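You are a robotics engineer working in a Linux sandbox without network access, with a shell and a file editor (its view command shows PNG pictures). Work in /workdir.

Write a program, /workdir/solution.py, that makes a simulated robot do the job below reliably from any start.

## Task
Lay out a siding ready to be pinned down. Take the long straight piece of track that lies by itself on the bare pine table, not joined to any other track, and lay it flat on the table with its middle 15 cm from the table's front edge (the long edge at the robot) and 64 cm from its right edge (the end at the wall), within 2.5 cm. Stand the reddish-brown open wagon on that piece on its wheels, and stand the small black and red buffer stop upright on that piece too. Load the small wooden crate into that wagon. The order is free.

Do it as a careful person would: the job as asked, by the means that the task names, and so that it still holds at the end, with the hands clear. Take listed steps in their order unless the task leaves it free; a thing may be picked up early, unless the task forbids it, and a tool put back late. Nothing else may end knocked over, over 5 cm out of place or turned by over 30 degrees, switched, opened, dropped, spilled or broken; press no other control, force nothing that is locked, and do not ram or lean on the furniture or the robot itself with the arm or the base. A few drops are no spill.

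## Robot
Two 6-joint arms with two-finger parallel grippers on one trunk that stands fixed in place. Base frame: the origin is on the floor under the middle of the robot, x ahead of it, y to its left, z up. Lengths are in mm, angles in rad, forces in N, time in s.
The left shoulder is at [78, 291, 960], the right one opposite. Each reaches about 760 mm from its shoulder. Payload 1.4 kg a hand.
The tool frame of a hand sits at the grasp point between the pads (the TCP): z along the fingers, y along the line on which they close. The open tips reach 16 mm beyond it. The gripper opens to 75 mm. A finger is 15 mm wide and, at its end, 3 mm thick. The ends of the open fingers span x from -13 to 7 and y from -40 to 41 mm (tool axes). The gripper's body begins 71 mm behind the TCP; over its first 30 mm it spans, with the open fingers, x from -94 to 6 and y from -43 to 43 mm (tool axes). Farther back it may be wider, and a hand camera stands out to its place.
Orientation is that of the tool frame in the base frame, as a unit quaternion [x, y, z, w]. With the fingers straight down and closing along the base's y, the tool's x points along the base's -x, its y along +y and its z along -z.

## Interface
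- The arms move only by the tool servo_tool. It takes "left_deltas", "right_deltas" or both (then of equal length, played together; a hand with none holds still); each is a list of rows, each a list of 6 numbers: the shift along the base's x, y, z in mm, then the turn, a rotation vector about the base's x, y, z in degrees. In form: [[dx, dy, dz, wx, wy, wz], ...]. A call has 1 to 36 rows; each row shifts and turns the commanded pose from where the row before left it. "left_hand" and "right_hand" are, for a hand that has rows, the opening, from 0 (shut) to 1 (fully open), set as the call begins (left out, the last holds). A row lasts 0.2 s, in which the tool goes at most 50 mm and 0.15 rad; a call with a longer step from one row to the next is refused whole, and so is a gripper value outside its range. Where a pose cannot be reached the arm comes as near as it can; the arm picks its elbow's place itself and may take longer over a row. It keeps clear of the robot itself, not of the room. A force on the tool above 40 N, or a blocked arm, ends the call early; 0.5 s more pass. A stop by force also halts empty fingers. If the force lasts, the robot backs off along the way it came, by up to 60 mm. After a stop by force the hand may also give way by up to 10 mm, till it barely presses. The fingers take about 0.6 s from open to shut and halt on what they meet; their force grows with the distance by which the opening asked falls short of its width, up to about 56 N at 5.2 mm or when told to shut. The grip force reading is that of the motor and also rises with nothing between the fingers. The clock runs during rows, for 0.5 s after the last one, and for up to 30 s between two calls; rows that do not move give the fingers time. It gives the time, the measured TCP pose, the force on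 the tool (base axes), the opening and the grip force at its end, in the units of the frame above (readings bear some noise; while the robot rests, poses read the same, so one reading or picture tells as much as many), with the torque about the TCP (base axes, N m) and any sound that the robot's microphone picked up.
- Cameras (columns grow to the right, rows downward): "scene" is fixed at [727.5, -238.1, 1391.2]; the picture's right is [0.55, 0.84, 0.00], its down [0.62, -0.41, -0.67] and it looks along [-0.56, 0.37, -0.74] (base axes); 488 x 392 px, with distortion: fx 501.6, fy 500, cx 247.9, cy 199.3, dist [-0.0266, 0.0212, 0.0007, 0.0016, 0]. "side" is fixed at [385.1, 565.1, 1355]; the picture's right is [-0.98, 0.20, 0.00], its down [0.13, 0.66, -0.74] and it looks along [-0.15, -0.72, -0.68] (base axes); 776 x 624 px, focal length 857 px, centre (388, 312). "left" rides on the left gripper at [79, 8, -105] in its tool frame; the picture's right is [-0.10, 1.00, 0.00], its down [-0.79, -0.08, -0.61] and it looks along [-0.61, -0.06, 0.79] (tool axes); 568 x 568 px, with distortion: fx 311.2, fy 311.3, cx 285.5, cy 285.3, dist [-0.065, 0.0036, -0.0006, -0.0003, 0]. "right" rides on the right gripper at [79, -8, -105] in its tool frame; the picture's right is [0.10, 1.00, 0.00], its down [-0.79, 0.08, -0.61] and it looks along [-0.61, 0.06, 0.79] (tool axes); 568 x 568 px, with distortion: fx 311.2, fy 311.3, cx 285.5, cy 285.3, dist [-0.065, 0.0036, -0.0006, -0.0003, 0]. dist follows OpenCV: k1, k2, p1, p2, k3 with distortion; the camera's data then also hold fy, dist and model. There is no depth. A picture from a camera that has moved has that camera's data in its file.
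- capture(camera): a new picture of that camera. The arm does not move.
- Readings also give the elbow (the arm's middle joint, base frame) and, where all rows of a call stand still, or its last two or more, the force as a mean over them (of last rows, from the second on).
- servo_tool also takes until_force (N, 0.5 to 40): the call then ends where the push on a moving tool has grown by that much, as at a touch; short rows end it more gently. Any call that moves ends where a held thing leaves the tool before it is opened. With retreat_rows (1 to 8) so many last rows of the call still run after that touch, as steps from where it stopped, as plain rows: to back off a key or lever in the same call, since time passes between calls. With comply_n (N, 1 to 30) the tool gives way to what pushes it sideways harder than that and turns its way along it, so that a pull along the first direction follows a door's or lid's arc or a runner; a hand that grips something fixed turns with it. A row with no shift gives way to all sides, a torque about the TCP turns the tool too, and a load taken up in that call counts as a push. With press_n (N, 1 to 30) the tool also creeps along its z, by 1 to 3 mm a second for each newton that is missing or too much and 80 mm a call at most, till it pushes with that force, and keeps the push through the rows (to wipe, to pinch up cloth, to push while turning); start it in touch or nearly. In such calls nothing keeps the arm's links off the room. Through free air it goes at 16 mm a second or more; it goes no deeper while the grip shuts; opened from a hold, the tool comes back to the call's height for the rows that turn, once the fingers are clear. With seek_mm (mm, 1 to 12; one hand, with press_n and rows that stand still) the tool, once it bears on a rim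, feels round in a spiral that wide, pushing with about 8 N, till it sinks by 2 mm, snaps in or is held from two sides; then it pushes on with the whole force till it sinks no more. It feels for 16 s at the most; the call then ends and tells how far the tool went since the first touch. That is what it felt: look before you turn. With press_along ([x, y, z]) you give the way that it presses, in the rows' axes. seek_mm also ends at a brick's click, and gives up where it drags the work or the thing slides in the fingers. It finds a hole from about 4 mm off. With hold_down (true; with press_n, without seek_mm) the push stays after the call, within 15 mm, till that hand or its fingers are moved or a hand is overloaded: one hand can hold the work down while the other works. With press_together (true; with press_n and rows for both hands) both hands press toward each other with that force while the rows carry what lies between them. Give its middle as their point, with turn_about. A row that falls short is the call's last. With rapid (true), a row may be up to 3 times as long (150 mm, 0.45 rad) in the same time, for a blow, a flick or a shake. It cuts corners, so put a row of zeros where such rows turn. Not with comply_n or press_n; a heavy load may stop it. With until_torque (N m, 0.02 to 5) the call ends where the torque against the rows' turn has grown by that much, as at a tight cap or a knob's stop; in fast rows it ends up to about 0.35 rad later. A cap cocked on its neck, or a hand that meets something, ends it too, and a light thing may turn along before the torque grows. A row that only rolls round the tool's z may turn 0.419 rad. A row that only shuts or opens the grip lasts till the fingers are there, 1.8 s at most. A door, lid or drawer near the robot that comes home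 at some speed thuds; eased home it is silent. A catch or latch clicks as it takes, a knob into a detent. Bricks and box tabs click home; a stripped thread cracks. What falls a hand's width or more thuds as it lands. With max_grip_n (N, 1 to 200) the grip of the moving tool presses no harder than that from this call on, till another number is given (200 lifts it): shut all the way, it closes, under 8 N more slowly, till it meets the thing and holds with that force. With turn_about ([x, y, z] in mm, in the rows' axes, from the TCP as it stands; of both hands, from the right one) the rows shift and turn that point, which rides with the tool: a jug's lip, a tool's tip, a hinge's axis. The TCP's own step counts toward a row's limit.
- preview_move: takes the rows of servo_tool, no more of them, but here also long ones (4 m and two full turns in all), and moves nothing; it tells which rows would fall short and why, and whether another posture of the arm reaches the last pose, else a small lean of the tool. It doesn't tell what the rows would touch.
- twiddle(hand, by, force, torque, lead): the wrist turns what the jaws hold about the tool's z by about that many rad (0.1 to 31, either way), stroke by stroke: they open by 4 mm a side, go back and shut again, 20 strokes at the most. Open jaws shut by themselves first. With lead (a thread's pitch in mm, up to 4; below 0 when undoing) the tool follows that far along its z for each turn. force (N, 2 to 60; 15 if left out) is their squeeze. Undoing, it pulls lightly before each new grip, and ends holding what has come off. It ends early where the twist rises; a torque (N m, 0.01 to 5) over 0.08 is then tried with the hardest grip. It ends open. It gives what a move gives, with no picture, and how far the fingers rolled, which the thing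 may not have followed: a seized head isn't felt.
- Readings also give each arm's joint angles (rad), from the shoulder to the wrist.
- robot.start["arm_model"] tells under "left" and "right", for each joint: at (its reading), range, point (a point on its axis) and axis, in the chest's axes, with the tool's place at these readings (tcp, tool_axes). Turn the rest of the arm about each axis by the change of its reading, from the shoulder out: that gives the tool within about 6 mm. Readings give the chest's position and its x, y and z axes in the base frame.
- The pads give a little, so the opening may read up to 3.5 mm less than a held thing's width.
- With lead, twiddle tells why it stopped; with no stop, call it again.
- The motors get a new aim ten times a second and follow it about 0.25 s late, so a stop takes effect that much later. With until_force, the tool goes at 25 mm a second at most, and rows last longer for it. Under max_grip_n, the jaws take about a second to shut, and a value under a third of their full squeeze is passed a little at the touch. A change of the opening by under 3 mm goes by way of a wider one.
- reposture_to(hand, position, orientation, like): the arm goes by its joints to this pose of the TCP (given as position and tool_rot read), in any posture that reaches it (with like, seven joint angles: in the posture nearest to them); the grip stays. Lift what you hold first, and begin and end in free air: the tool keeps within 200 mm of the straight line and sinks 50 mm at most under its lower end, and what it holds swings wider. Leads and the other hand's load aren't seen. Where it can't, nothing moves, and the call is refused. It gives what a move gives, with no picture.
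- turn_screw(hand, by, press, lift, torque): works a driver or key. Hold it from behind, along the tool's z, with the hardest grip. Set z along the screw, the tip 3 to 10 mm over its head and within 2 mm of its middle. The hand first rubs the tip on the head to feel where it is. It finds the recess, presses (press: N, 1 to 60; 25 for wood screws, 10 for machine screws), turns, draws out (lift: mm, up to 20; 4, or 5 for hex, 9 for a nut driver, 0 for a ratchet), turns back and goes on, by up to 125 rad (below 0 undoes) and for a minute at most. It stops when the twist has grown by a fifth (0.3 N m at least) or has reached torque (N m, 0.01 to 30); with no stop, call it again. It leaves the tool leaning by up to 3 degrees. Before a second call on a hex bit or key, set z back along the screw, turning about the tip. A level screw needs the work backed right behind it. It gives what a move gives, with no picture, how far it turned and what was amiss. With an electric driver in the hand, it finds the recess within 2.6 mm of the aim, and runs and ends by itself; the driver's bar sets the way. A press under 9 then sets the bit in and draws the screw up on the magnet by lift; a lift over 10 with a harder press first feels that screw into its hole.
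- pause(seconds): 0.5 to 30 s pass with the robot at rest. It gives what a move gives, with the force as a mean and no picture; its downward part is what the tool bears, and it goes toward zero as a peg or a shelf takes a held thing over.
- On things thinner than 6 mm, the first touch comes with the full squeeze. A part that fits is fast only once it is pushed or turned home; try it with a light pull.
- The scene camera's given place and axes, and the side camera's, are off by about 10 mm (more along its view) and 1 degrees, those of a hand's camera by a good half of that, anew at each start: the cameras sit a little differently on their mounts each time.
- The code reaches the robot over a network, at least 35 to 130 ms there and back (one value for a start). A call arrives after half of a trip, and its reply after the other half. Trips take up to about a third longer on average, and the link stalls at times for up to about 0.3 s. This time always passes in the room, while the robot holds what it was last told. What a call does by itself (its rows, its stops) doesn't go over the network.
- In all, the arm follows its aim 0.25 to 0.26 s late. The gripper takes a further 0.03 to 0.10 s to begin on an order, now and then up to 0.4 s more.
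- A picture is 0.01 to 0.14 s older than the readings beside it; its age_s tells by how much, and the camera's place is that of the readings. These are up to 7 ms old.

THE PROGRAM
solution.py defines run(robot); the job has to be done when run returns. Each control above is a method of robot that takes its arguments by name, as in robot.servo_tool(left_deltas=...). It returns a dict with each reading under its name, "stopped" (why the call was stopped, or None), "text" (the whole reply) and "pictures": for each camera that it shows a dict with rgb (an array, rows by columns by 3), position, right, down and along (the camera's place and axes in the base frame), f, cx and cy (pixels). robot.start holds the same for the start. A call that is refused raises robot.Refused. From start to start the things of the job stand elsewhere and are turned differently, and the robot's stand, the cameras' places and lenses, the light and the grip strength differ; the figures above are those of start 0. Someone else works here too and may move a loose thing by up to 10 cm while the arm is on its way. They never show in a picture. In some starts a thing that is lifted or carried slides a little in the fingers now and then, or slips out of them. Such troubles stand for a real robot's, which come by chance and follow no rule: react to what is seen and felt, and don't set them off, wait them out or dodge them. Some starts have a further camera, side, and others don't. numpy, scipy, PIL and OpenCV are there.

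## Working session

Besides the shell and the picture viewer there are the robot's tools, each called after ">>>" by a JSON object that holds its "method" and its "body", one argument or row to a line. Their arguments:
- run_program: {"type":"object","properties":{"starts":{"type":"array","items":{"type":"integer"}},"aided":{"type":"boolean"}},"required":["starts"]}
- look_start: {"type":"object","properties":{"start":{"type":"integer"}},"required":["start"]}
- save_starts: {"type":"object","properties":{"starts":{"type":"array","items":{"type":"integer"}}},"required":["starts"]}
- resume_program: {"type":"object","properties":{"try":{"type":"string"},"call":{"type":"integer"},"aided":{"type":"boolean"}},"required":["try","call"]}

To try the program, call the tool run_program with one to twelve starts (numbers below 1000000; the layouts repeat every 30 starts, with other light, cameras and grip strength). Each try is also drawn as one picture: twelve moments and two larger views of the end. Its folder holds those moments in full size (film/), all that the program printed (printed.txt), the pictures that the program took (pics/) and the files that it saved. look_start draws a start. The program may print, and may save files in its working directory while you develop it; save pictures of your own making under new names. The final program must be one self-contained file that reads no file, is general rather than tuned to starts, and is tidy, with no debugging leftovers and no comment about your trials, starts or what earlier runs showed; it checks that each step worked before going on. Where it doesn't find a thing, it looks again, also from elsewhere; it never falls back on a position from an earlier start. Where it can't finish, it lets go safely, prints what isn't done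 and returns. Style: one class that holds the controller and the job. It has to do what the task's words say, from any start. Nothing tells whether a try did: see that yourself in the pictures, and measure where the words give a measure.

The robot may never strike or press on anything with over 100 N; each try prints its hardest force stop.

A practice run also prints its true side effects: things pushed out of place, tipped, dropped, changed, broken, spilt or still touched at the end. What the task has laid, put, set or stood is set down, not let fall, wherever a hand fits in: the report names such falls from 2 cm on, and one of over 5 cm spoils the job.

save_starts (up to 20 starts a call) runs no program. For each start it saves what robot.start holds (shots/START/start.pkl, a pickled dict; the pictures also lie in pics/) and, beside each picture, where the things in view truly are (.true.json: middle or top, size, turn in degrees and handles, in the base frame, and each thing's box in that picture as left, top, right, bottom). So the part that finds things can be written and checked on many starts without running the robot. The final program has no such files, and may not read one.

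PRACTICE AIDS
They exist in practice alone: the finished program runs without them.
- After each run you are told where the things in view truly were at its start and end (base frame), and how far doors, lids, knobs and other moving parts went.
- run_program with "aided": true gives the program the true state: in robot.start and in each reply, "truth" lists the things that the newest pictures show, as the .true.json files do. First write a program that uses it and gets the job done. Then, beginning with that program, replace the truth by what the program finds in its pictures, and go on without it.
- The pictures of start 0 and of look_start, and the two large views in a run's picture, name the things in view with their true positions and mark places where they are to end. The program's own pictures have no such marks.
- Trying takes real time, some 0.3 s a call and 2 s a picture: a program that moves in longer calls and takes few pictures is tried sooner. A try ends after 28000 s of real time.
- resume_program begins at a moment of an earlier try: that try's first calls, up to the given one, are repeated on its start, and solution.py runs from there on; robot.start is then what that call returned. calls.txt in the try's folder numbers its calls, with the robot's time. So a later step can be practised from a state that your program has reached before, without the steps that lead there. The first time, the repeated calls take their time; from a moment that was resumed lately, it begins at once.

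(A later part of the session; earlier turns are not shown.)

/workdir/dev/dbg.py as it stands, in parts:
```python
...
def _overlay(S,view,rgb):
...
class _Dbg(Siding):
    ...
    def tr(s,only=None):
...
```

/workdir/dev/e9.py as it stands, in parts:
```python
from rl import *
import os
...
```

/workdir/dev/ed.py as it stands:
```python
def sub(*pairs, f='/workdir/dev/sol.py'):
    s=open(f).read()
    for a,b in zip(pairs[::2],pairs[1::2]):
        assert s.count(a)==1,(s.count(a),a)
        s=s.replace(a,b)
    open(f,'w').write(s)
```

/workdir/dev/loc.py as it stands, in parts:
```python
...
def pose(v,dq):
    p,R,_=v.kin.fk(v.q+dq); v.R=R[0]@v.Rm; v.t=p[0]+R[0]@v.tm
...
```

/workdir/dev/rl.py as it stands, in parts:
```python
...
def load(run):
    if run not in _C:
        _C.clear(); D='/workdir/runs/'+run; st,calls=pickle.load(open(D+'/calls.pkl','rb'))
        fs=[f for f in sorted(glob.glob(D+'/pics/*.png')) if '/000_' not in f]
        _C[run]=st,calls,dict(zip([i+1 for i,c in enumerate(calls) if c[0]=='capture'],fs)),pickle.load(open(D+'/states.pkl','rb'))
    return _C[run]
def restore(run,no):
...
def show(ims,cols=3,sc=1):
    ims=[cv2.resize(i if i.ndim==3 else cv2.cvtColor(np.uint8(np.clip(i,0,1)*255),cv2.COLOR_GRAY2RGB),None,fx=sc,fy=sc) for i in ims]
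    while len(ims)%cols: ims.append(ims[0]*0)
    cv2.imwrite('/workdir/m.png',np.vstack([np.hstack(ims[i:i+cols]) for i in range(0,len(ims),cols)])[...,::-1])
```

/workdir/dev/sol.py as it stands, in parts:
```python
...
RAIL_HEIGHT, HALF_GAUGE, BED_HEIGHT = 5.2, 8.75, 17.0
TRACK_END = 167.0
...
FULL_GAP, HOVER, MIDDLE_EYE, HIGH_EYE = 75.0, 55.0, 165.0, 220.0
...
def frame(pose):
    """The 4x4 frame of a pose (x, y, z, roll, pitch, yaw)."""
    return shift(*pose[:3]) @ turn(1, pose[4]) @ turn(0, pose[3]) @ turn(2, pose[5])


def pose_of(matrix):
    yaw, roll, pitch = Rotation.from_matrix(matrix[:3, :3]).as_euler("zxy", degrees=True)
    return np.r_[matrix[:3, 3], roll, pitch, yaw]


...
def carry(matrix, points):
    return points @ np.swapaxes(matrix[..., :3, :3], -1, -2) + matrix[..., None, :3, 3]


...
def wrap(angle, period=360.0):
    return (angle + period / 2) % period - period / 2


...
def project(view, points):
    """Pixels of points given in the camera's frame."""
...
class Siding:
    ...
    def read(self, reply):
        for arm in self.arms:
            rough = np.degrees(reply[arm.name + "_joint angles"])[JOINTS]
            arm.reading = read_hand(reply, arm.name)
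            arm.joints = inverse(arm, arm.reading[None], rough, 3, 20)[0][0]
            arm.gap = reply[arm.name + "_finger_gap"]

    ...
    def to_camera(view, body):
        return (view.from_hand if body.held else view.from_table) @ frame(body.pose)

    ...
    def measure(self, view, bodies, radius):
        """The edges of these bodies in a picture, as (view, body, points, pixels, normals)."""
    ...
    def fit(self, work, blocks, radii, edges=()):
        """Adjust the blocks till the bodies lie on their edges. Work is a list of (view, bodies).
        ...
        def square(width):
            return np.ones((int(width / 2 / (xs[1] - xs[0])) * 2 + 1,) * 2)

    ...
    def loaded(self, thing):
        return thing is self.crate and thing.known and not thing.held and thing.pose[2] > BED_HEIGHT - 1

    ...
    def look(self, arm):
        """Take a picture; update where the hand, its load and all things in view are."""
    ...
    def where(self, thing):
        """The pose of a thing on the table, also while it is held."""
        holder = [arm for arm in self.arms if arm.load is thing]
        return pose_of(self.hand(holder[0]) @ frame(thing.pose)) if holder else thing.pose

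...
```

```bash
cd /workdir/dev && grep -B7 -A9 TROUB ../runs/022_start20/log.txt | cut -c1-200; echo; grep -B9 -A16 TROUB ../runs/022_start80/log.txt | cut -c1-200; grep -h "grasp" ../runs/022_start{20,50,38,54}/log.txt | cut -c1-120
```

```text
155   278s     settle x3 1.7 0.2 0.5 0.1 -0.1 0.2
156   278s   look l tip 185.2 147.8 14.5  tr(311.7 149.9 -0.1) wa(250.1 150.0 175.0) HELD(-3.1 1.3 2.6 -0.1 -0.5 -0.2) at(170.0 149.6 10.0 -2.1 -0.9 -180.0) f96p49b38w14 T stop rel -137.2 0.0 16.0 yaw
157   280s   release at 174.8 150.8 6.1 -0.2 -0.6 -179.8 F [-2.4, 2.6, 2.1]
161   285s   look l tip 188.2 150.5 58.9  tr(311.7 149.9 -0.1) wa(263.2 149.8 179.7) bu(176.3 152.6 -178.1) f117p38b91t29w70b63 T trk(303 290) 
161   285s DONE buffer stop placed True rel -135.4 2.4 5.2 0.0 0.0 -178.0 goal 309.5 150.0 T stop rel -132.9 2.8 13.0 yaw 0 tilt 5
161   285s TRANSFER crate 
164   298s   look r tip 400.2 149.4 58.2  tr(311.7 149.2 -0.3) f64b74t188 T trk(303 290) 
164   298s TROUBLE the crate is not where it was
166   301s look_over ['wagon', 'crate']
169   312s   look r tip 178.1 133.3 157.1  tr(311.7 149.0 -0.3) wa(264.5 148.6 -0.4) bu(177.8 152.1 -178.3) cr(371.6 220.9 1.0) f91p37b98t78w62b50c12 T trk(303 290) 
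169   312s TRANSFER crate 
172   325s   look l tip 368.2 221.5 52.8  tr(311.7 148.6 -0.1) wa(263.9 148.5 -0.3) cr(369.1 220.9 1.0) f49p12b86b56r24t96w59c42 T trk(303 290) 
172   325s grasp crate left cost 10.7 hold 0.0 0.0 12.7 0.0 -24.0 0.0 gap 38.0 to wagon 0.0 0.0 17.0 0.0 0.0 0.0
174   331s     settle x1 -0.2 -0.4 1.6 0.0 -0.2 0.0
175   331s   look l tip 369.0 221.5 21.1  tr(311.7 148.9 -0.3) wa(263.6 156.7 -0.3) cr(369.2 220.9 3.4) f52b107b60t85w57c45 T trk(303 290) 
176   333s     settle x1 -0.8 -0.6 -1.2 0.0 0.0 0.3
177   333s   look l tip 369.9 221.0 14.1  tr(311.6 148.6 -0.2) wa(263.8 156.5 -0.5) cr(368.9 220.9 5.7) f51b109b57t79w63c30 T trk(303 290) 

130   234s   look l tip 260.2 150.5 22.3  tr(310.7 151.0 -0.0) HELD(-1.7 0.1 2.1 -0.3 1.1 -0.1) at(261.2 150.7 11.9 -0.1 0.4 179.8) f62b89t129 T wagon rel -45.3 -1.4 26.0 yaw 0 tilt 1
131   236s   release at 260.2 151.1 6.7 0.1 0.3 179.9 F [3.4, -2.9, 4.5]
135   240s   look l tip 259.2 150.5 56.3  tr(310.7 150.4 -0.0) wa(261.8 150.4 180.2) f68b112b16t154w86 T trk(303 291) 
135   240s DONE wagon placed True rel -48.8 -0.1 5.2 0.0 0.0 -179.8 goal 308.9 150.0 T wagon rel -47.4 -0.7 21.0 yaw 0 tilt 0
135   240s TRANSFER buffer stop 
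137   245s   look l tip 79.7 102.0 57.6  tr(310.7 152.7 0.9) bu(65.7 104.8 148.6) f56p91t39b99 T trk(303 291) 
137   245s grasp buffer stop left cost 7.1 hold -12.4 0.0 8.5 9.0 0.0 180.0 gap 50.0 to track -140.0 0.0 5.2 0.0 0.0 180.0
140   252s     settle x2 1.8 -1.0 0.7 0.0 -0.3 0.1
141   252s   look l tip 74.5 99.3 23.1  tr(310.7 150.8 0.1) bu(67.0 158.4 149.2) p61t52b133 T trk(303 291) 
141   252s TROUBLE the buffer stop has moved
143   256s TRANSFER buffer stop 
145   257s   look l tip 79.3 147.2 55.5  bu(68.6 158.6 149.1) cr(367.0 222.2 5.3) p77b110b103c5 T trk(303 291) 
145   257s grasp buffer stop left cost 0.3 hold -12.4 0.0 8.5 0.0 0.0 180.0 gap 50.0 to track -140.0 0.0 5.2 0.0 0.0 180.0
150   267s     settle x4 0.6 -0.2 0.1 0.1 -0.1 -0.0
151   267s   look l tip 78.7 153.0 25.4  bu(68.7 158.5 149.3) f16p83b79b117 T trk(303 291) 
152   269s     settle x1 -0.3 -0.1 0.2 0.0 0.1 0.0
153   269s   look l tip 79.6 153.3 8.6  bu(69.5 158.3 149.2) f21p90b36b118 T trk(303 291) 
155   274s   held gap 29.3 -8.9 -0.0 -7.0 0.0 -0.3 -180.0
156   275s     settle x1 -1.9 -0.2 -1.6 -0.1 -0.0 0.2
157   275s   look l tip 79.3 153.8 25.7  HELD(-1.2 0.0 -0.2 0.3 3.0 -0.6) at(70.6 159.0 18.5 1.7 2.4 149.1) f22p89b89 T stop rel -237.6 8.5 28.0 yaw -32 tilt 0
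159   278s   look l tip 181.9 146.4 26.2  tr(310.7 150.8 0.1) wa(262.7 150.4 180.5) HELD(-1.7 0.2 0.9 0.4 1.4 -0.6) at(171.6 146.5 19.5 0.3 -2.1 179.7) f66p42b87t12w52 T stop rel -137.2 -4.2 28.0 yaw 
161   281s     settle x2 -1.0 0.1 0.7 -0.1 0.3 0.2
162   281s   look l tip 182.2 151.7 17.2  wa(262.8 149.7 181.1) HELD(-1.3 -0.1 0.9 0.3 0.3 -0.5) at(172.1 151.5 10.8 0.1 -1.4 -179.8) f62p48b83w33 T stop rel -137.2 1.4 19.0 yaw -1 tilt 2
163   283s   release at 169.0 150.8 4.5 -0.1 0.2 -179.9 F [-3.2, 3.0, 1.9]
167   288s   look l tip 178.8 150.6 57.5  tr(310.7 150.8 0.1) wa(262.0 150.7 179.7) bu(168.1 152.1 -178.0) f73p42b111t24w76b62 T trk(303 291) 
167   288s DONE buffer stop placed True rel -142.6 1.5 5.2 0.0 0.0 -178.0 goal 308.9 150.0 T stop rel -140.0 1.4 13.0 yaw -1 tilt 4
 25    78s grasp wagon left cost 0.9 hold 0.0 0.0 12.0 0.0 0.0 180.0 gap 53.0 to None 219.5 219.7 0.0 0.0 0.0 180.0
 46   109s grasp crate left cost 4.3 hold 0.0 0.0 12.7 0.0 -24.0 0.0 gap 38.0 to None 369.5 219.7 0.0 0.0 0.0 0.0
 89   172s grasp track right cost 0.0 hold 0.0 0.0 0.0 0.0 0.0 180.0 gap 50.0 to None 309.5 150.0 0.0 0.0 0.0 0.0
114   222s grasp wagon left cost 0.8 hold 0.0 0.0 12.0 0.0 0.0 180.0 gap 53.0 to track -50.0 0.0 5.2 0.0 0.0 180.0
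140   257s grasp buffer stop left cost 7.1 hold -12.4 0.0 8.5 9.0 0.0 180.0 gap 50.0 to track -140.0 0.0 5.2 0.0 0.0 180
172   325s grasp crate left cost 10.7 hold 0.0 0.0 12.7 0.0 -24.0 0.0 gap 38.0 to wagon 0.0 0.0 17.0 0.0 0.0 0.0
 25    80s grasp wagon left cost 0.9 hold 0.0 0.0 12.0 0.0 0.0 180.0 gap 53.0 to None 219.0 219.7 0.0 0.0 0.0 180.0
 46   110s grasp crate left cost 4.2 hold 0.0 0.0 12.7 0.0 -24.0 0.0 gap 38.0 to None 369.0 219.7 0.0 0.0 0.0 0.0
 82   168s grasp track right cost 0.0 hold 0.0 0.0 0.0 0.0 0.0 0.0 gap 50.0 to None 309.0 150.0 0.0 0.0 0.0 -0.0
112   214s grasp wagon left cost 0.8 hold 0.0 0.0 12.0 0.0 0.0 180.0 gap 53.0 to track -50.0 0.0 5.2 0.0 0.0 180.0
147   257s grasp buffer stop left cost 7.1 hold -12.4 0.0 8.5 9.0 0.0 180.0 gap 50.0 to track -140.0 0.0 5.2 0.0 0.0 180
168   287s grasp crate left cost 10.7 hold 0.0 0.0 12.7 0.0 -24.0 0.0 gap 38.0 to wagon 0.0 0.0 17.0 0.0 0.0 180.0
 25    78s grasp buffer stop left cost 1.3 hold -12.4 0.0 8.5 0.0 0.0 0.0 gap 50.0 to None 236.1 219.7 0.0 0.0 0.0 0.0
 49   114s grasp crate left cost 5.0 hold 0.0 0.0 12.7 0.0 -24.0 0.0 gap 38.0 to None 296.1 219.7 0.0 0.0 0.0 0.0
 75   155s grasp wagon left cost 9.4 hold 0.0 0.0 12.0 -9.0 0.0 180.0 gap 53.0 to None 146.1 219.7 0.0 0.0 0.0 180.0
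101   201s grasp track right cost 0.0 hold 0.0 0.0 0.0 0.0 0.0 0.0 gap 50.0 to None 356.1 150.0 0.0 0.0 0.0 -0.0
126   241s grasp wagon left cost 1.8 hold 0.0 0.0 12.8 0.0 8.0 180.0 gap 53.0 to track -50.0 0.0 5.2 0.0 0.0 180.0
156   277s grasp buffer stop left cost 3.0 hold -12.4 0.0 8.5 0.0 0.0 0.0 gap 50.0 to track -140.0 0.0 5.2 0.0 0.0 0.0
180   307s grasp crate left cost 8.7 hold 0.0 0.0 11.1 0.0 -8.0 0.0 gap 38.0 to wagon 0.0 0.0 17.0 0.0 0.0 180.0
 25    78s grasp buffer stop left cost 1.3 hold -12.4 0.0 8.5 0.0 0.0 0.0 gap 50.0 to None 267.4 219.7 0.0 0.0 0.0 0.0
 46   109s grasp crate left cost 3.0 hold 0.0 0.0 12.0 0.0 -16.0 0.0 gap 38.0 to None 327.4 219.7 0.0 0.0 0.0 0.0
 72   147s grasp wagon left cost 9.2 hold 0.0 0.0 12.0 -9.0 0.0 180.0 gap 53.0 to None 177.4 219.7 0.0 0.0 0.0 180.0
 99   193s grasp track right cost 0.1 hold 0.0 0.0 0.0 0.0 0.0 0.0 gap 50.0 to None 357.4 150.0 0.0 0.0 0.0 -0.0
128   237s grasp wagon left cost 1.8 hold 0.0 0.0 12.8 0.0 8.0 180.0 gap 53.0 to track -50.0 0.0 5.2 0.0 0.0 180.0
150   267s grasp buffer stop left cost 3.0 hold -12.4 0.0 8.5 0.0 0.0 0.0 gap 50.0 to track -140.0 0.0 5.2 0.0 0.0 0.0
174   300s grasp crate left cost 9.7 hold 0.0 0.0 12.0 0.0 -16.0 0.0 gap 38.0 to wagon 0.0 0.0 17.0 0.0 0.0 180.0
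```

```bash
cd /workdir/dev && grep -h "DONE buffer stop placed True" ../runs/0{16,17,18,20,22}*/log.txt | sed 's/.*placed True rel//; s/goal.*T stop//' | awk '{print "est y",$2,"yaw",$6,"| true x",$8,"y",$9,"z",$10,"yaw",$12,"tilt",$14}' | sort -k9,9n; python3 - <<'EOF'
import json,glob
for t in json.load(open(glob.glob('/workdir/shots/20/pics/*scene*.true.json')[0]))['things']:
    if t['name'] in('buffer stop','long straight track','open wagon'): print(t)
EOF
```

```text
est y 1.8 yaw 0.3 | true x -151.3 y 0.0 z 13.0 yaw 2 tilt 4
est y 1.5 yaw 179.8 | true x -149.9 y 1.4 z 13.0 yaw -2 tilt 4
est y 1.0 yaw -0.6 | true x -146.4 y 0.7 z 12.0 yaw 0 tilt 0
est y -0.1 yaw 178.9 | true x -142.8 y 0.0 z 12.0 yaw -2 tilt 0
est y 0.2 yaw -0.5 | true x -142.8 y 0.0 z 12.0 yaw -1 tilt 0
est y 1.5 yaw -178.0 | true x -140.0 y 1.4 z 13.0 yaw -1 tilt 4
est y -0.0 yaw -179.7 | true x -138.6 y 0.0 z 12.0 yaw 0 tilt 0
est y -0.1 yaw 0.1 | true x -138.6 y 0.0 z 12.0 yaw 0 tilt 0
est y 2.9 yaw -178.4 | true x -138.6 y 2.8 z 13.0 yaw -1 tilt 5
est y -0.0 yaw 0.2 | true x -137.2 y 0.0 z 12.0 yaw 0 tilt 0
est y -1.4 yaw -0.6 | true x -137.2 y -1.4 z 13.0 yaw -1 tilt 4
est y -1.7 yaw 0.3 | true x -137.2 y -1.4 z 13.0 yaw -1 tilt 4
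est y 0.1 yaw 0.5 | true x -137.2 y 0.0 z 12.0 yaw 0 tilt 0
est y 1.0 yaw -177.4 | true x -137.2 y 1.4 z 13.0 yaw 0 tilt 4
est y 0.2 yaw -0.5 | true x -136.5 y -0.7 z 12.0 yaw 0 tilt 0
est y 0.2 yaw 1.3 | true x -136.5 y -0.7 z 12.0 yaw 1 tilt 0
est y 0.4 yaw -179.7 | true x -136.5 y 0.7 z 13.0 yaw -2 tilt 4
est y 2.0 yaw -179.3 | true x -136.5 y 3.5 z 13.0 yaw -2 tilt 4
est y -0.2 yaw -0.3 | true x -135.8 y -1.4 z 12.0 yaw 0 tilt 0
est y 0.0 yaw -0.2 | true x -135.1 y -0.7 z 12.0 yaw 0 tilt 0
est y 0.3 yaw -0.1 | true x -135.1 y 0.7 z 12.0 yaw 0 tilt 0
est y 1.4 yaw -178.2 | true x -135.1 y 2.1 z 13.0 yaw -1 tilt 4
est y 2.4 yaw -178.5 | true x -135.1 y 2.1 z 13.0 yaw -1 tilt 5
est y -2.0 yaw -2.3 | true x -134.4 y -1.4 z 13.0 yaw -2 tilt 4
est y 0.1 yaw 179.7 | true x -134.4 y 0.0 z 12.0 yaw -1 tilt 0
est y 4.0 yaw -177.6 | true x -133.6 y 3.5 z 13.0 yaw 1 tilt 5
est y -0.1 yaw 179.2 | true x -132.9 y 0.9 z 12.0 yaw -1 tilt 0
est y 2.4 yaw -178.0 | true x -132.9 y 2.8 z 13.0 yaw 0 tilt 5
est y -1.3 yaw -1.5 | true x -132.2 y -2.1 z 13.0 yaw -1 tilt 4
est y -1.5 yaw 179.4 | true x -132.2 y 0.2 z 13.0 yaw 0 tilt 4
est y 0.5 yaw 178.2 | true x -129.4 y 0.7 z 12.0 yaw 0 tilt 0
est y 0.4 yaw 0.1 | true x 140.7 y 0.7 z 12.0 yaw 0 tilt 0
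{'name': 'long straight track', 'centre': [339.0, -42.0, 752.0], 'size': [345.0, 30.0, 5.0], 'yaw': -45.0, 'tilt': 0, 'foot_top_z': [750.0, 755.0], 'box': [119, 184, 231, 283]}
{'name': 'open wagon', 'centre': [390.0, 86.0, 766.0], 'size': [82.0, 33.0, 24.0], 'yaw': 69.0, 'tilt': 0, 'foot_top_z': [754.0, 778.0], 'box': [95, 246, 141, 289]}
{'name': 'buffer stop', 'centre': [217.0, 131.0, 759.0], 'size': [28.0, 30.0, 17.0], 'yaw': 104.0, 'tilt': 0, 'foot_top_z': [750.0, 767.0], 'box': [211, 290, 231, 312]}
{'name': 'long straight track', 'centre': [185.0, 468.0, 762.0], 'size': [345.0, 30.0, 5.0], 'yaw': -45.0, 'tilt': 0, 'foot_top_z': [760.0, 765.0]}
```

```bash
cd /workdir/dev && ls ../runs/022_start20/film ../runs/022_start20/pics | tr '\n' ' ' | cut -c1-900
```

```text
../runs/022_start20/film: 00_0s.png 01_21s.png 02_46s.png 03_88s.png 04_109s.png 05_130s.png 06_155s.png 07_185s.png 08_217s.png 09_271s.png 10_325s.png 11_363s.png  ../runs/022_start20/pics: 000_left.json 000_left.png 000_right.json 000_right.png 000_scene.json 000_scene.png 000_side.json 000_side.png 004_left.json 004_left.png 006_left.json 006_left.png 011_right.json 011_right.png 013_right.json 013_right.png 016_right.json 016_right.png 018_right.json 018_right.png 020_right.json 020_right.png 023_right.json 023_right.png 028_left.json 028_left.png 030_left.json 030_left.png 033_left.json 033_left.png 038_left.json 038_left.png 040_left.json 040_left.png 045_left.json 045_left.png 048_left.json 048_left.png 050_left.json 050_left.png 056_left.json 056_left.png 059_left.json 059_left.png 066_left.json 066_left.png 068_left.json 068_left.png 074_left.json 074_left.png 077_left.json 077
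```

```bash
cd /workdir/dev && cat > e10.py <<'EOF'
import glob,re,sys
name=sys.argv[1]; pat=sys.argv[2]
for f in sorted(glob.glob('../runs/%s*/log.txt'%pat)):
    L=open(f).read().split('\n')
    for i,l in enumerate(L):
        if 'DONE %s placed'%name in l and ' 5.2 0.0' in l:
            j=max(k for k in range(i) if 'release at' in L[k]); k=max(k for k in range(j) if ' look ' in L[k])
            at=list(map(float,re.search(r' at\((.*?)\)',L[k])[1].split())); rel=list(map(float,L[j].split('release at')[1].split('F')[0].split()))
            q=max(q for q in range(j) if re.search(r' tr\(',L[q])); tr=list(map(float,re.search(r' tr\((.*?)\)',L[q])[1].split()))
            y=lambda p:p[1]-tr[1]-(p[0]-tr[0])*((tr[2]+90)%180-90)/57.3
            T=re.search(r' rel (.*)',L[k].split(' T ')[-1]); est=l.split('rel')[1].split()
            print(f[8:19],'seen' if q==k else 'old ', re.search(r'[a-z]\d+(\S*) T ',L[k])[0][:-3].ljust(22),'last y %4.1f z %4.1f yaw %4.1f true %-32s'%(y(at),at[2],(at[5]-tr[2]+90)%180-90,T[1][6:] if T else ''),'| rel y %4.1f z %.1f'%(y(rel),rel[2]),'| est',est[1],'true',l.split('rel')[-1][7:])
EOF
python3 e10.py "buffer stop" '0[12][67802]'
```

```text
012_start0/ old  f74p67b91              last y  0.7 z 11.1 yaw  0.0 true  0.7 18.0 yaw 1 tilt 7           | rel y  1.1 z 5.3 | est -0.1 true  0.0 12.0 yaw 1 tilt 0
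012_start3/ seen f64p50b85t48           last y -0.8 z 11.8 yaw  0.0 true  -0.7 19.0 yaw 0 tilt 1          | rel y  0.5 z 5.0 | est 0.0 true  0.0 12.0 yaw 0 tilt 0
016_start0/ old  f74p62b70              last y -0.6 z  9.8 yaw -0.4 true  -0.7 19.0 yaw -1 tilt 0         | rel y -0.5 z 4.7 | est -1.4 true  -1.4 13.0 yaw -1 tilt 4
016_start10 seen f68p41b61t50           last y  0.1 z 10.9 yaw  0.8 true  0.7 14.0 yaw -2 tilt 2          | rel y -0.0 z 8.2 | est -0.1 true  0.0 12.0 yaw -2 tilt 0
016_start11 old  f82p63b67              last y -1.1 z 11.7 yaw -0.6 true  -1.4 18.0 yaw 0 tilt 4          | rel y  0.1 z 5.2 | est 0.1 true  0.0 12.0 yaw 0 tilt 0
016_start12 old  f69p69b84              last y  0.2 z 12.8 yaw  0.0 true  -0.7 21.0 yaw 1 tilt 3          | rel y  0.1 z 4.1 | est -0.2 true  -1.4 12.0 yaw 0 tilt 0
016_start3/ seen f62p47b82w24           last y -1.2 z 12.5 yaw -0.3 true  -0.7 20.0 yaw 0 tilt 4          | rel y  0.2 z 4.9 | est -0.0 true  0.0 12.0 yaw 0 tilt 0
016_start6/ old  f59p26b14              last y  0.2 z  9.7 yaw  0.2 true 0.7 18.0 yaw 0 tilt 0            | rel y -0.0 z 5.2 | est 0.4 true 0.7 12.0 yaw 0 tilt 0
016_start7/ old  f65p67b88              last y -0.9 z 12.2 yaw  0.1 true  -0.7 20.0 yaw -1 tilt 1         | rel y  0.4 z 5.7 | est 0.2 true  0.0 12.0 yaw -1 tilt 0
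016_start9/ old  f71p42b64              last y  1.0 z 10.6 yaw -0.1 true  1.4 17.0 yaw -2 tilt 1          | rel y  0.3 z 7.0 | est 1.5 true  1.4 13.0 yaw -2 tilt 4
016_start9/ seen f75p45b61t46           last y -0.1 z 10.4 yaw  0.0 true  1.6 18.0 yaw -2 tilt 2          | rel y -0.3 z 4.9 | est -0.1 true  0.9 12.0 yaw -1 tilt 0
017_start0/ old  f72p67b71              last y -0.5 z 12.0 yaw -0.4 true  -1.4 20.0 yaw -1 tilt 1         | rel y -0.1 z 4.8 | est 0.2 true  -0.7 12.0 yaw 0 tilt 0
017_start13 old  f62p64b78w26           last y  0.4 z 12.6 yaw  0.1 true  0.0 18.0 yaw 0 tilt 6           | rel y -0.1 z 6.5 | est -0.1 true  0.0 12.0 yaw 0 tilt 0
017_start14 seen f54p51b87t16w25        last y  0.8 z 11.0 yaw -0.2 true  2.8 18.0 yaw 0 tilt 3           | rel y  0.6 z 6.3 | est 2.9 true  2.8 13.0 yaw -1 tilt 5
017_start15 old  f70p74b96w27           last y  0.5 z 13.2 yaw -0.3 true  0.0 19.0 yaw 2 tilt 4           | rel y -0.1 z 6.8 | est 1.8 true  0.0 13.0 yaw 2 tilt 4
017_start16 old  f65p61b75              last y -0.8 z 11.7 yaw -0.1 true  -0.7 18.0 yaw -2 tilt 3         | rel y -1.2 z 6.2 | est -1.3 true  -2.1 13.0 yaw -1 tilt 4
017_start17 old  f64p38b70              last y -1.2 z 12.8 yaw -0.3 true  -0.5 20.0 yaw 0 tilt 1          | rel y  0.1 z 5.3 | est -1.5 true  0.2 13.0 yaw 0 tilt 4
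017_start18 old  f74p66b81              last y -1.4 z 11.6 yaw -0.3 true  -1.4 19.0 yaw 1 tilt 1          | rel y -1.0 z 5.8 | est 0.2 true  -0.7 12.0 yaw 1 tilt 0
017_start19 old  f66p36b59w39           last y -1.0 z 10.9 yaw  0.0 true  0.7 19.0 yaw -1 tilt 3          | rel y -0.0 z 5.3 | est 2.4 true  2.1 13.0 yaw -1 tilt 5
017_start21 seen f69p46b76t48           last y -0.6 z 12.1 yaw  0.3 true  0.0 19.0 yaw -1 tilt 2          | rel y  0.1 z 5.0 | est 0.1 true  0.0 12.0 yaw -1 tilt 0
018_start15 seen f70p68b96t5w27         last y -0.8 z 10.4 yaw -0.3 true  -0.7 18.0 yaw -1 tilt 7         | rel y -0.7 z 5.9 | est -2.0 true  -1.4 13.0 yaw -2 tilt 4
018_start22 seen f62p42b72t51           last y  3.9 z  7.0 yaw -1.7 true  3.5 14.0 yaw -1 tilt 1          | rel y  2.9 z 6.5 | est 4.1 true  3.5 13.0 yaw 1 tilt 5
018_start22 seen f62p42b72t51           last y  3.9 z  7.0 yaw -1.7 true  3.5 14.0 yaw -1 tilt 1          | rel y  2.9 z 6.5 | est 4.0 true  3.5 13.0 yaw 1 tilt 5
018_start24 seen f69p59b68t4w28         last y  0.3 z  9.9 yaw  0.0 true  0.0 17.0 yaw 0 tilt 1           | rel y  0.4 z 5.5 | est 0.0 true  -0.7 12.0 yaw 0 tilt 0
018_start25 seen f65p49b90t43c18        last y  0.7 z 11.9 yaw  0.2 true  2.8 18.0 yaw -2 tilt 1          | rel y  0.4 z 6.5 | est 2.0 true  3.5 13.0 yaw -2 tilt 4
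018_start26 seen f64p55b68t82c34        last y  0.1 z 11.6 yaw -0.1 true  0.0 13.0 yaw -1 tilt 1          | rel y  0.7 z 9.7 | est 0.5 true  0.7 12.0 yaw 0 tilt 0
018_start27 seen f72p43b72t48w19        last y  1.1 z 10.3 yaw -0.1 true  1.4 17.0 yaw -2 tilt 3          | rel y  0.0 z 5.3 | est 0.4 true  0.7 13.0 yaw -2 tilt 4
018_start28 seen f60p65b76t4w26         last y -0.9 z 10.4 yaw  0.0 true  0.0 17.0 yaw -1 tilt 1          | rel y -0.7 z 6.5 | est -1.7 true  -1.4 13.0 yaw -1 tilt 4
018_start29 seen f74p44b84t6w34         last y -0.3 z 12.4 yaw -0.1 true  0.7 19.0 yaw -1 tilt 1          | rel y  0.8 z 5.1 | est 1.4 true  2.1 13.0 yaw -1 tilt 4
020_start23 seen f56p66b73w24           last y -0.9 z 11.6 yaw  0.2 true  -0.7 19.0 yaw 0 tilt 3          | rel y  0.2 z 4.3 | est 1.0 true  0.7 12.0 yaw 0 tilt 0
022_start20 seen f96p49b38w14           last y -0.5 z 10.0 yaw  0.1 true  0.0 16.0 yaw 0 tilt 2           | rel y  0.7 z 6.1 | est 2.4 true  2.8 13.0 yaw 0 tilt 5
022_start38 seen f66p65b77t3w28         last y -0.8 z 12.3 yaw  0.3 true  0.0 19.0 yaw 0 tilt 1           | rel y -0.2 z 6.4 | est 0.3 true  0.7 12.0 yaw 0 tilt 0
022_start50 seen f85p49b57w18           last y  1.3 z 13.1 yaw  0.1 true  1.4 20.0 yaw 1 tilt 1           | rel y  1.0 z 5.3 | est 1.0 true  1.4 13.0 yaw 0 tilt 4
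022_start54 seen f63p61b84t6w18         last y  0.1 z 12.1 yaw -0.1 true  0.0 19.0 yaw 0 tilt 2           | rel y -0.2 z 5.2 | est -0.0 true  0.0 12.0 yaw 0 tilt 0
022_start80 old  f62p48b83w33           last y  0.9 z 10.8 yaw  0.1 true  1.4 19.0 yaw -1 tilt 2          | rel y  0.2 z 4.5 | est 1.5 true  1.4 13.0 yaw -1 tilt 4
```

```bash
cd /workdir/dev && cat > e11.py <<'EOF'
import sys,cv2,numpy as np,re
ims=[]
for run in sys.argv[2:]:
    L=open(f'../runs/{run}/log.txt').read().split('\n')
    i=[i for i,l in enumerate(L) if 'DONE buffer stop placed' in l and ' 5.2 0.0' in l][0]
    j=max(k for k in range(i) if 'release at' in L[k]); k=max(k for k in range(j if sys.argv[1]=='held' else i) if ' look ' in L[k]); n=int(L[k].split()[0])
    im=cv2.imread(f'../runs/{run}/ov_{n:03d}.jpg')[60:440,130:440]; im=cv2.resize(im,None,fx=1.45,fy=1.45,interpolation=cv2.INTER_CUBIC); im=(255*(im/255.)**0.7).astype(np.uint8)
    cv2.putText(im,run+' '+str(n),(4,16),0,0.55,(255,255,255),2); ims.append(im)
while len(ims)%4: ims.append(ims[0]*0)
cv2.imwrite('/workdir/m.png',np.vstack([np.hstack(ims[i:i+4]) for i in range(0,len(ims),4)]))
EOF
python3 e11.py held 017_start14 017_start19 018_start25 018_start22 022_start20 016_start0 017_start17 018_start29
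```

```text
(no output)
```

View /workdir/m.png

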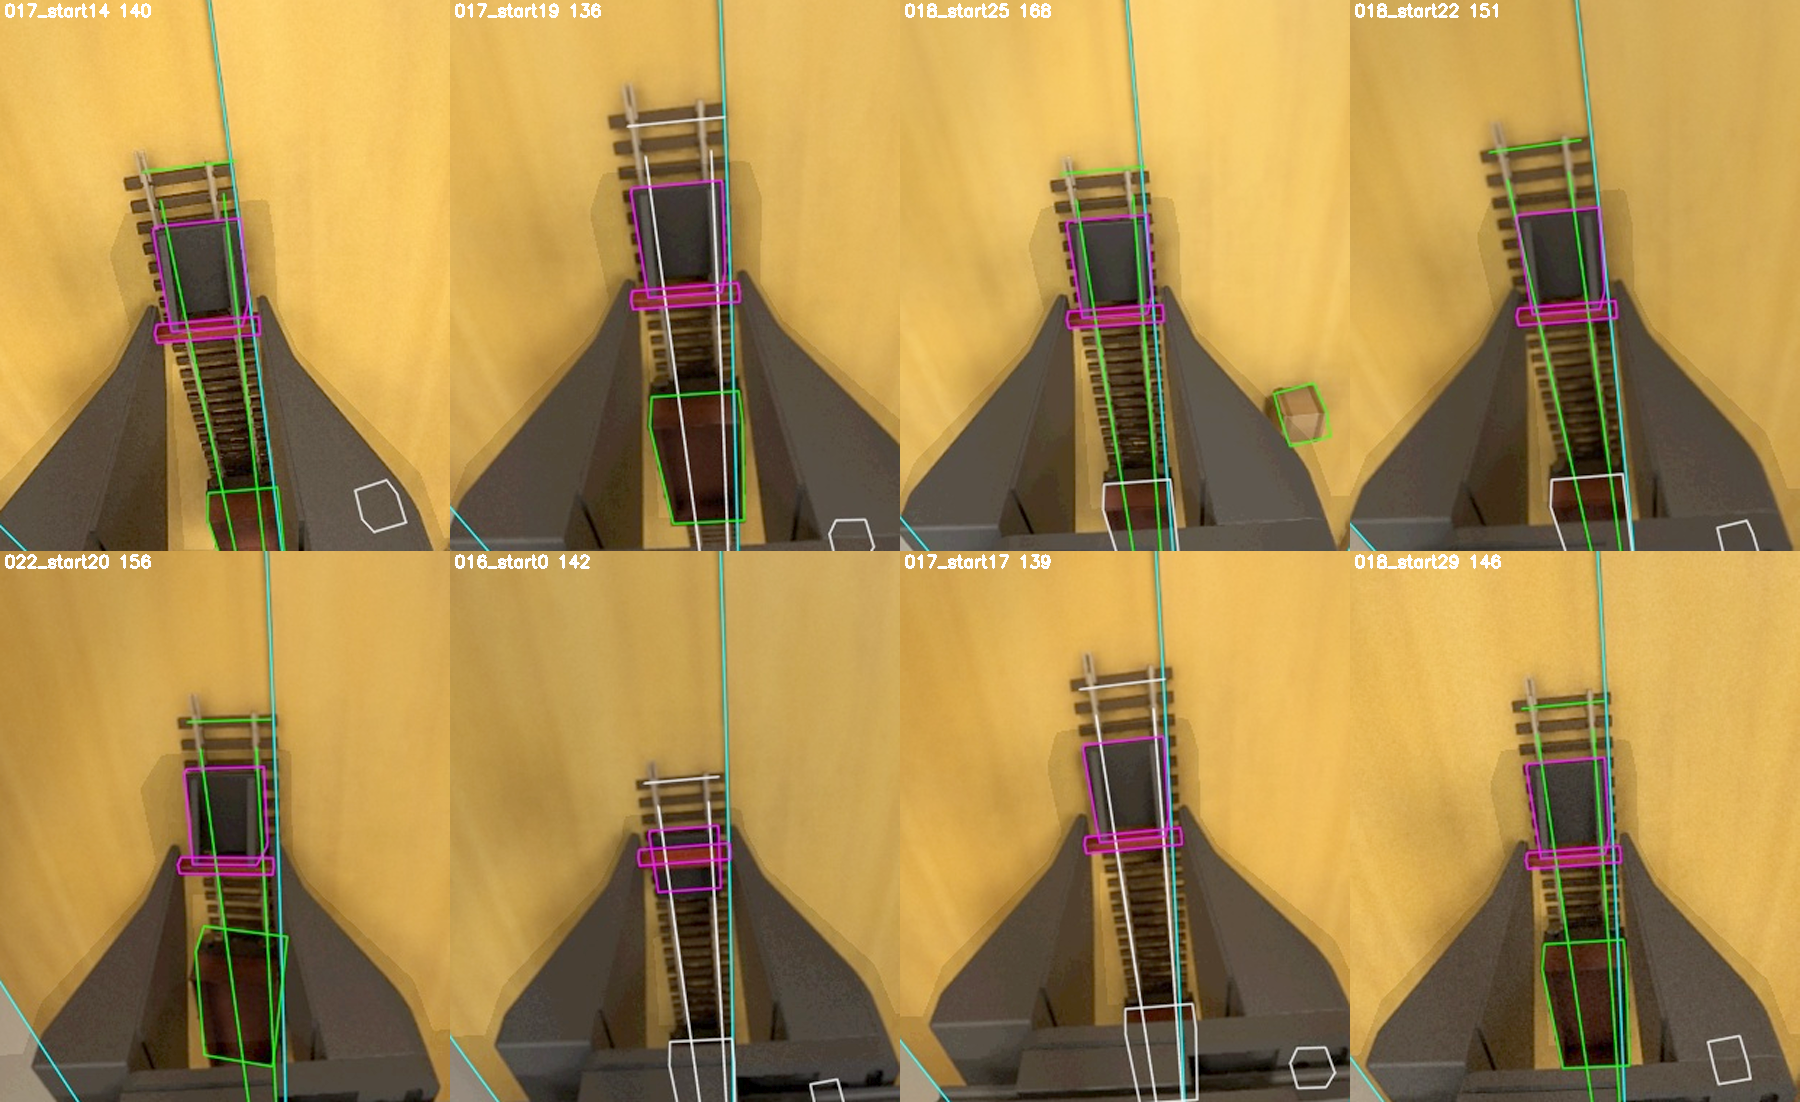

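```bash
cd /workdir/dev && cp sol.py sol_v19.py && cat > p.py <<'EOF'
from ed import sub
sub('''        sharp = [thing for thing in view.seen if not self.loaded(thing)]
''','''        sharp = [thing for thing in view.seen if not self.loaded(thing)]
        if self.track.known and not self.track.held and view.eye[2] < HIGH_EYE:
            sharp += [self.track] * (self.track not in sharp)
            aside = (self.track.pose, self.track.pose.copy(), np.array([0, 3, 0, 0, 0, 0.2]))
            self.fit([(view, [self.track])], [aside], (9, 4))
''',
'''< (30 if thing is self.track else 5)''','''< (12 if thing is self.track else 5)''',
'''    rails = [((-160, y, RAIL_HEIGHT), (160, y, RAIL_HEIGHT), "rail") for y in (-HALF_GAUGE, HALF_GAUGE)]
''','''    rails = [((-TRACK_END, y, RAIL_HEIGHT), (TRACK_END, y, RAIL_HEIGHT), "rail")
             for y in (-HALF_GAUGE, HALF_GAUGE)]
''')
EOF
python3 p.py && cat > e12.py <<'EOF'
from rl import *
import re,os
name=sys.argv[1]; E={'held':[], 'after':[]}; ims=[]
for f in sorted(glob.glob('../runs/%s*/log.txt'%sys.argv[2])):
    run=f.split('/')[2]
    if not os.path.exists(f'../runs/{run}/states.pkl'): continue
    L=open(f).read().split('\n')
    for i,l in enumerate(L):
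        if 'DONE %s placed'%name in l and ' 5.2 0.0' in l:
            j=max(k for k in range(i) if 'release at' in L[k]); k=max(k for k in range(j) if ' look ' in L[k]); k2=max(k for k in range(i) if ' look ' in L[k]); o=run[:11].ljust(12)
            for kind,q,T in (('held',k,L[k]),('after',k2,l)):
                n=int(L[q].split()[0]); S,arm=restore(run,n); v=S.look(arm); t=S.stop if name[0]=='b' else S.wagon
                r=pose_of(np.linalg.inv(frame(S.track.pose))@frame(S.where(t))); w=T.split('rel')[-1].split()
                try: tr=float(w[1]); E[kind].append(r[1]-tr)
                except: continue
                o+=' | %s y %4.1f yaw %4.1f true %4.1f yaw %2s tilt %s  %-20s'%(kind,r[1],wrap(r[5],180),tr,w[4],w[6],''.join(b.name[0]+str(c) for b,c in v.support if b in S.things))
                if kind=='held' and run in sys.argv[3:]: ims.append(cv2.resize(_overlay(S,v,S.rgb)[60:440,130:440],None,fx=1.45,fy=1.45))
            print(o)
for k,e in E.items(): print(k,'rms %.2f'%np.sqrt(np.mean(np.square(e))))
if ims: show(ims,4)
EOF
sed -i 's/^from rl import \*/from rl import *\nfrom rl import _overlay/' e12.py; python3 e12.py "buffer stop" '0[12][67802]'
```

```text
012_start0   | held y  0.8 yaw -0.2 true  0.7 yaw  1 tilt 7  t32                  | after y -0.1 yaw  0.4 true  0.0 yaw  1 tilt 0  t34w40b35           
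012_start3   | held y -2.2 yaw  1.2 true -0.7 yaw  0 tilt 1  t42                  | after y  0.1 yaw  0.7 true  0.0 yaw  0 tilt 0  t63w49b62c5         
016_start0   | held y -0.0 yaw -0.2 true -0.7 yaw -1 tilt 0  t44                  | after y -1.5 yaw -0.5 true -1.4 yaw -1 tilt 4  t46w34b38           
016_start10  | held y  0.5 yaw  0.5 true  0.7 yaw -2 tilt 2  t46                  | after y -0.1 yaw -1.1 true  0.0 yaw -2 tilt 0  t55w66b69           
016_start11  | held y -1.0 yaw -0.4 true -1.4 yaw  0 tilt 4  t46                  | after y  0.1 yaw  0.4 true  0.0 yaw  0 tilt 0  t51w28b42           
016_start12  | held y  0.1 yaw  0.1 true -0.7 yaw  1 tilt 3  t49                  | after y -0.2 yaw -0.3 true -1.4 yaw  0 tilt 0  t51w33b34           
016_start3   | held y  0.1 yaw  2.7 true -0.7 yaw  0 tilt 4  t17w24               | after y  0.1 yaw  0.4 true  0.0 yaw  0 tilt 0  t32w75b67c6         
016_start6   | held y  0.6 yaw  0.2 true  0.7 yaw  0 tilt 0  t78                  | after y  0.3 yaw  0.1 true  0.7 yaw  0 tilt 0  t102b33             
016_start7   | held y -0.8 yaw  0.1 true -0.7 yaw -1 tilt 1  t37                  | after y  0.2 yaw -0.5 true  0.0 yaw -1 tilt 0  t46w31b31           
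016_start9   | held y  2.5 yaw -1.0 true  1.4 yaw -2 tilt 1  t61                  | after y  1.4 yaw -0.2 true  1.4 yaw -2 tilt 4  t55w26b66           
016_start9   | held y -0.1 yaw -0.0 true  1.6 yaw -2 tilt 2  t56                  | after y -0.1 yaw -0.8 true  0.9 yaw -1 tilt 0  t58w45b72           
017_start0   | held y -0.3 yaw -0.4 true -1.4 yaw -1 tilt 1  t44                  | after y  0.2 yaw -0.4 true -0.7 yaw  0 tilt 0  t53w23b35           
017_start13  | held y  1.6 yaw  1.6 true  0.0 yaw  0 tilt 6  t14w26               | after y  0.2 yaw  0.0 true  0.0 yaw  0 tilt 0  t20w54b40           
017_start14  | held y -1.0 yaw  1.4 true  2.8 yaw  0 tilt 3  t14w25               | after y  2.8 yaw  1.7 true  2.8 yaw -1 tilt 5  t68w68b69           
017_start15  | held y  0.4 yaw -0.3 true  0.0 yaw  2 tilt 4  t7w27                | after y  2.4 yaw -0.6 true  0.0 yaw  2 tilt 4  t15w56b32           
017_start16  | held y -0.9 yaw -0.4 true -0.7 yaw -2 tilt 3  t46                  | after y -1.4 yaw -1.3 true -2.1 yaw -1 tilt 4  t62b44              
017_start17  | held y -1.4 yaw -0.4 true -0.5 yaw  0 tilt 1  t61                  | after y -1.5 yaw -0.6 true  0.2 yaw  0 tilt 4  t56w32b52           
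017_start18  | held y -1.0 yaw -0.3 true -1.4 yaw  1 tilt 1  t44                  | after y  0.1 yaw  1.4 true -0.7 yaw  1 tilt 0  t53b34              
017_start19  | held y  0.9 yaw -0.4 true  0.7 yaw -1 tilt 3  w41t23               | after y  2.4 yaw  1.5 true  2.1 yaw -1 tilt 5  t49w76b50c10        
017_start21  | held y -0.3 yaw  0.2 true  0.0 yaw -1 tilt 2  t58                  | after y  0.1 yaw -0.3 true  0.0 yaw -1 tilt 0  t61w53b70           
018_start15  | held y -0.0 yaw  1.9 true -0.7 yaw -1 tilt 7  t13w27               | after y -2.1 yaw -2.5 true -1.4 yaw -2 tilt 4  t28w65b40           
018_start22  | held y  3.7 yaw -1.7 true  3.5 yaw -1 tilt 1  t64                  | after y  4.0 yaw  2.3 true  3.5 yaw  1 tilt 5  t60w50b74           
018_start22  | held y  3.7 yaw -1.7 true  3.5 yaw -1 tilt 1  t64                  | after y  4.0 yaw  2.4 true  3.5 yaw  1 tilt 5  t61w52b70c2         
018_start24  | held y  0.1 yaw -0.8 true  0.0 yaw  0 tilt 1  t14w23               | after y -0.0 yaw -0.2 true -0.7 yaw  0 tilt 0  t25w71b36           
018_start25  | held y  1.5 yaw -0.5 true  2.8 yaw -2 tilt 1  t55c18               | after y  2.0 yaw  0.7 true  3.5 yaw -2 tilt 4  t62w64b60           
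018_start26  | held y  0.1 yaw -0.1 true  0.0 yaw -1 tilt 1  t93c35               | after y  0.5 yaw -1.8 true  0.7 yaw  0 tilt 0  t101w14b62c12       
018_start27  | held y  1.2 yaw -0.1 true  1.4 yaw -2 tilt 3  t59w20               | after y  0.5 yaw  0.2 true  0.7 yaw -2 tilt 4  t57w40b65           
018_start28  | held y -0.2 yaw  1.5 true  0.0 yaw -1 tilt 1  t13w15               | after y -1.9 yaw  0.0 true -1.4 yaw -1 tilt 4  t20w58b50           
018_start29  | held y  0.5 yaw  1.2 true  0.7 yaw -1 tilt 1  t16w33               | after y  1.8 yaw  2.1 true  2.1 yaw -1 tilt 4  t33w68b50           
020_start23  | held y -0.9 yaw  0.2 true -0.7 yaw  0 tilt 3  t6w24                | after y  1.0 yaw -0.6 true  0.7 yaw  0 tilt 0  t8w71b46            
022_start20  | held y  0.9 yaw  3.1 true  0.0 yaw  0 tilt 2  t12w14               | after y  2.7 yaw  2.2 true  2.8 yaw  0 tilt 5  t37w71b63           
022_start38  | held y -0.2 yaw  1.7 true  0.0 yaw  0 tilt 1  t12w28               | after y  0.2 yaw -0.2 true  0.7 yaw  0 tilt 0  t25w57b32           
022_start50  | held y  2.6 yaw  3.0 true  1.4 yaw  1 tilt 1  t14w18               | after y  1.3 yaw  2.7 true  1.4 yaw  0 tilt 4  t35w68b68           
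022_start54  | held y  0.5 yaw  0.6 true  0.0 yaw  0 tilt 2  t16w18               | after y -0.2 yaw -0.6 true  0.0 yaw  0 tilt 0  t18w60b37           
022_start80  | held y  1.3 yaw  0.1 true  1.4 yaw -1 tilt 2  w34t20               | after y  1.7 yaw  1.9 true  1.4 yaw -1 tilt 4  t34w76b61           
held rms 0.98
after rms 0.72
```

```bash
cd /workdir/dev && cat > e13.py <<'EOF'
from rl import *
from rl import _overlay
ims=[]
for a in sys.argv[1:]:
    run,n=a.split(':'); S,arm=restore(run,int(n)); v=S.look(arm); k=3.0; x0,y0=190,110
    im=cv2.resize(S.rgb[y0:y0+290,x0:x0+150],None,fx=k,fy=k,interpolation=cv2.INTER_CUBIC); im=(255*(im/255.)**.6).astype(np.uint8)
    for _,b,pts,px,nm in S.measure(v,[S.track],3):
        for p,q in zip(px,project(v,carry(S.to_camera(v,b),pts))):
            cv2.circle(im,tuple(np.int32((p-[x0,y0]+.5)*k)),2,(255,0,0),-1); cv2.circle(im,tuple(np.int32((q-[x0,y0]+.5)*k)),1,(0,255,0),-1)
    cv2.putText(im,a,(4,16),0,0.55,(255,255,255),2); ims.append(im)
show(ims,4)
EOF
python3 e13.py 017_start14:140 022_start20:156 018_start25:168 018_start29:146
```

```text
(no output)
```

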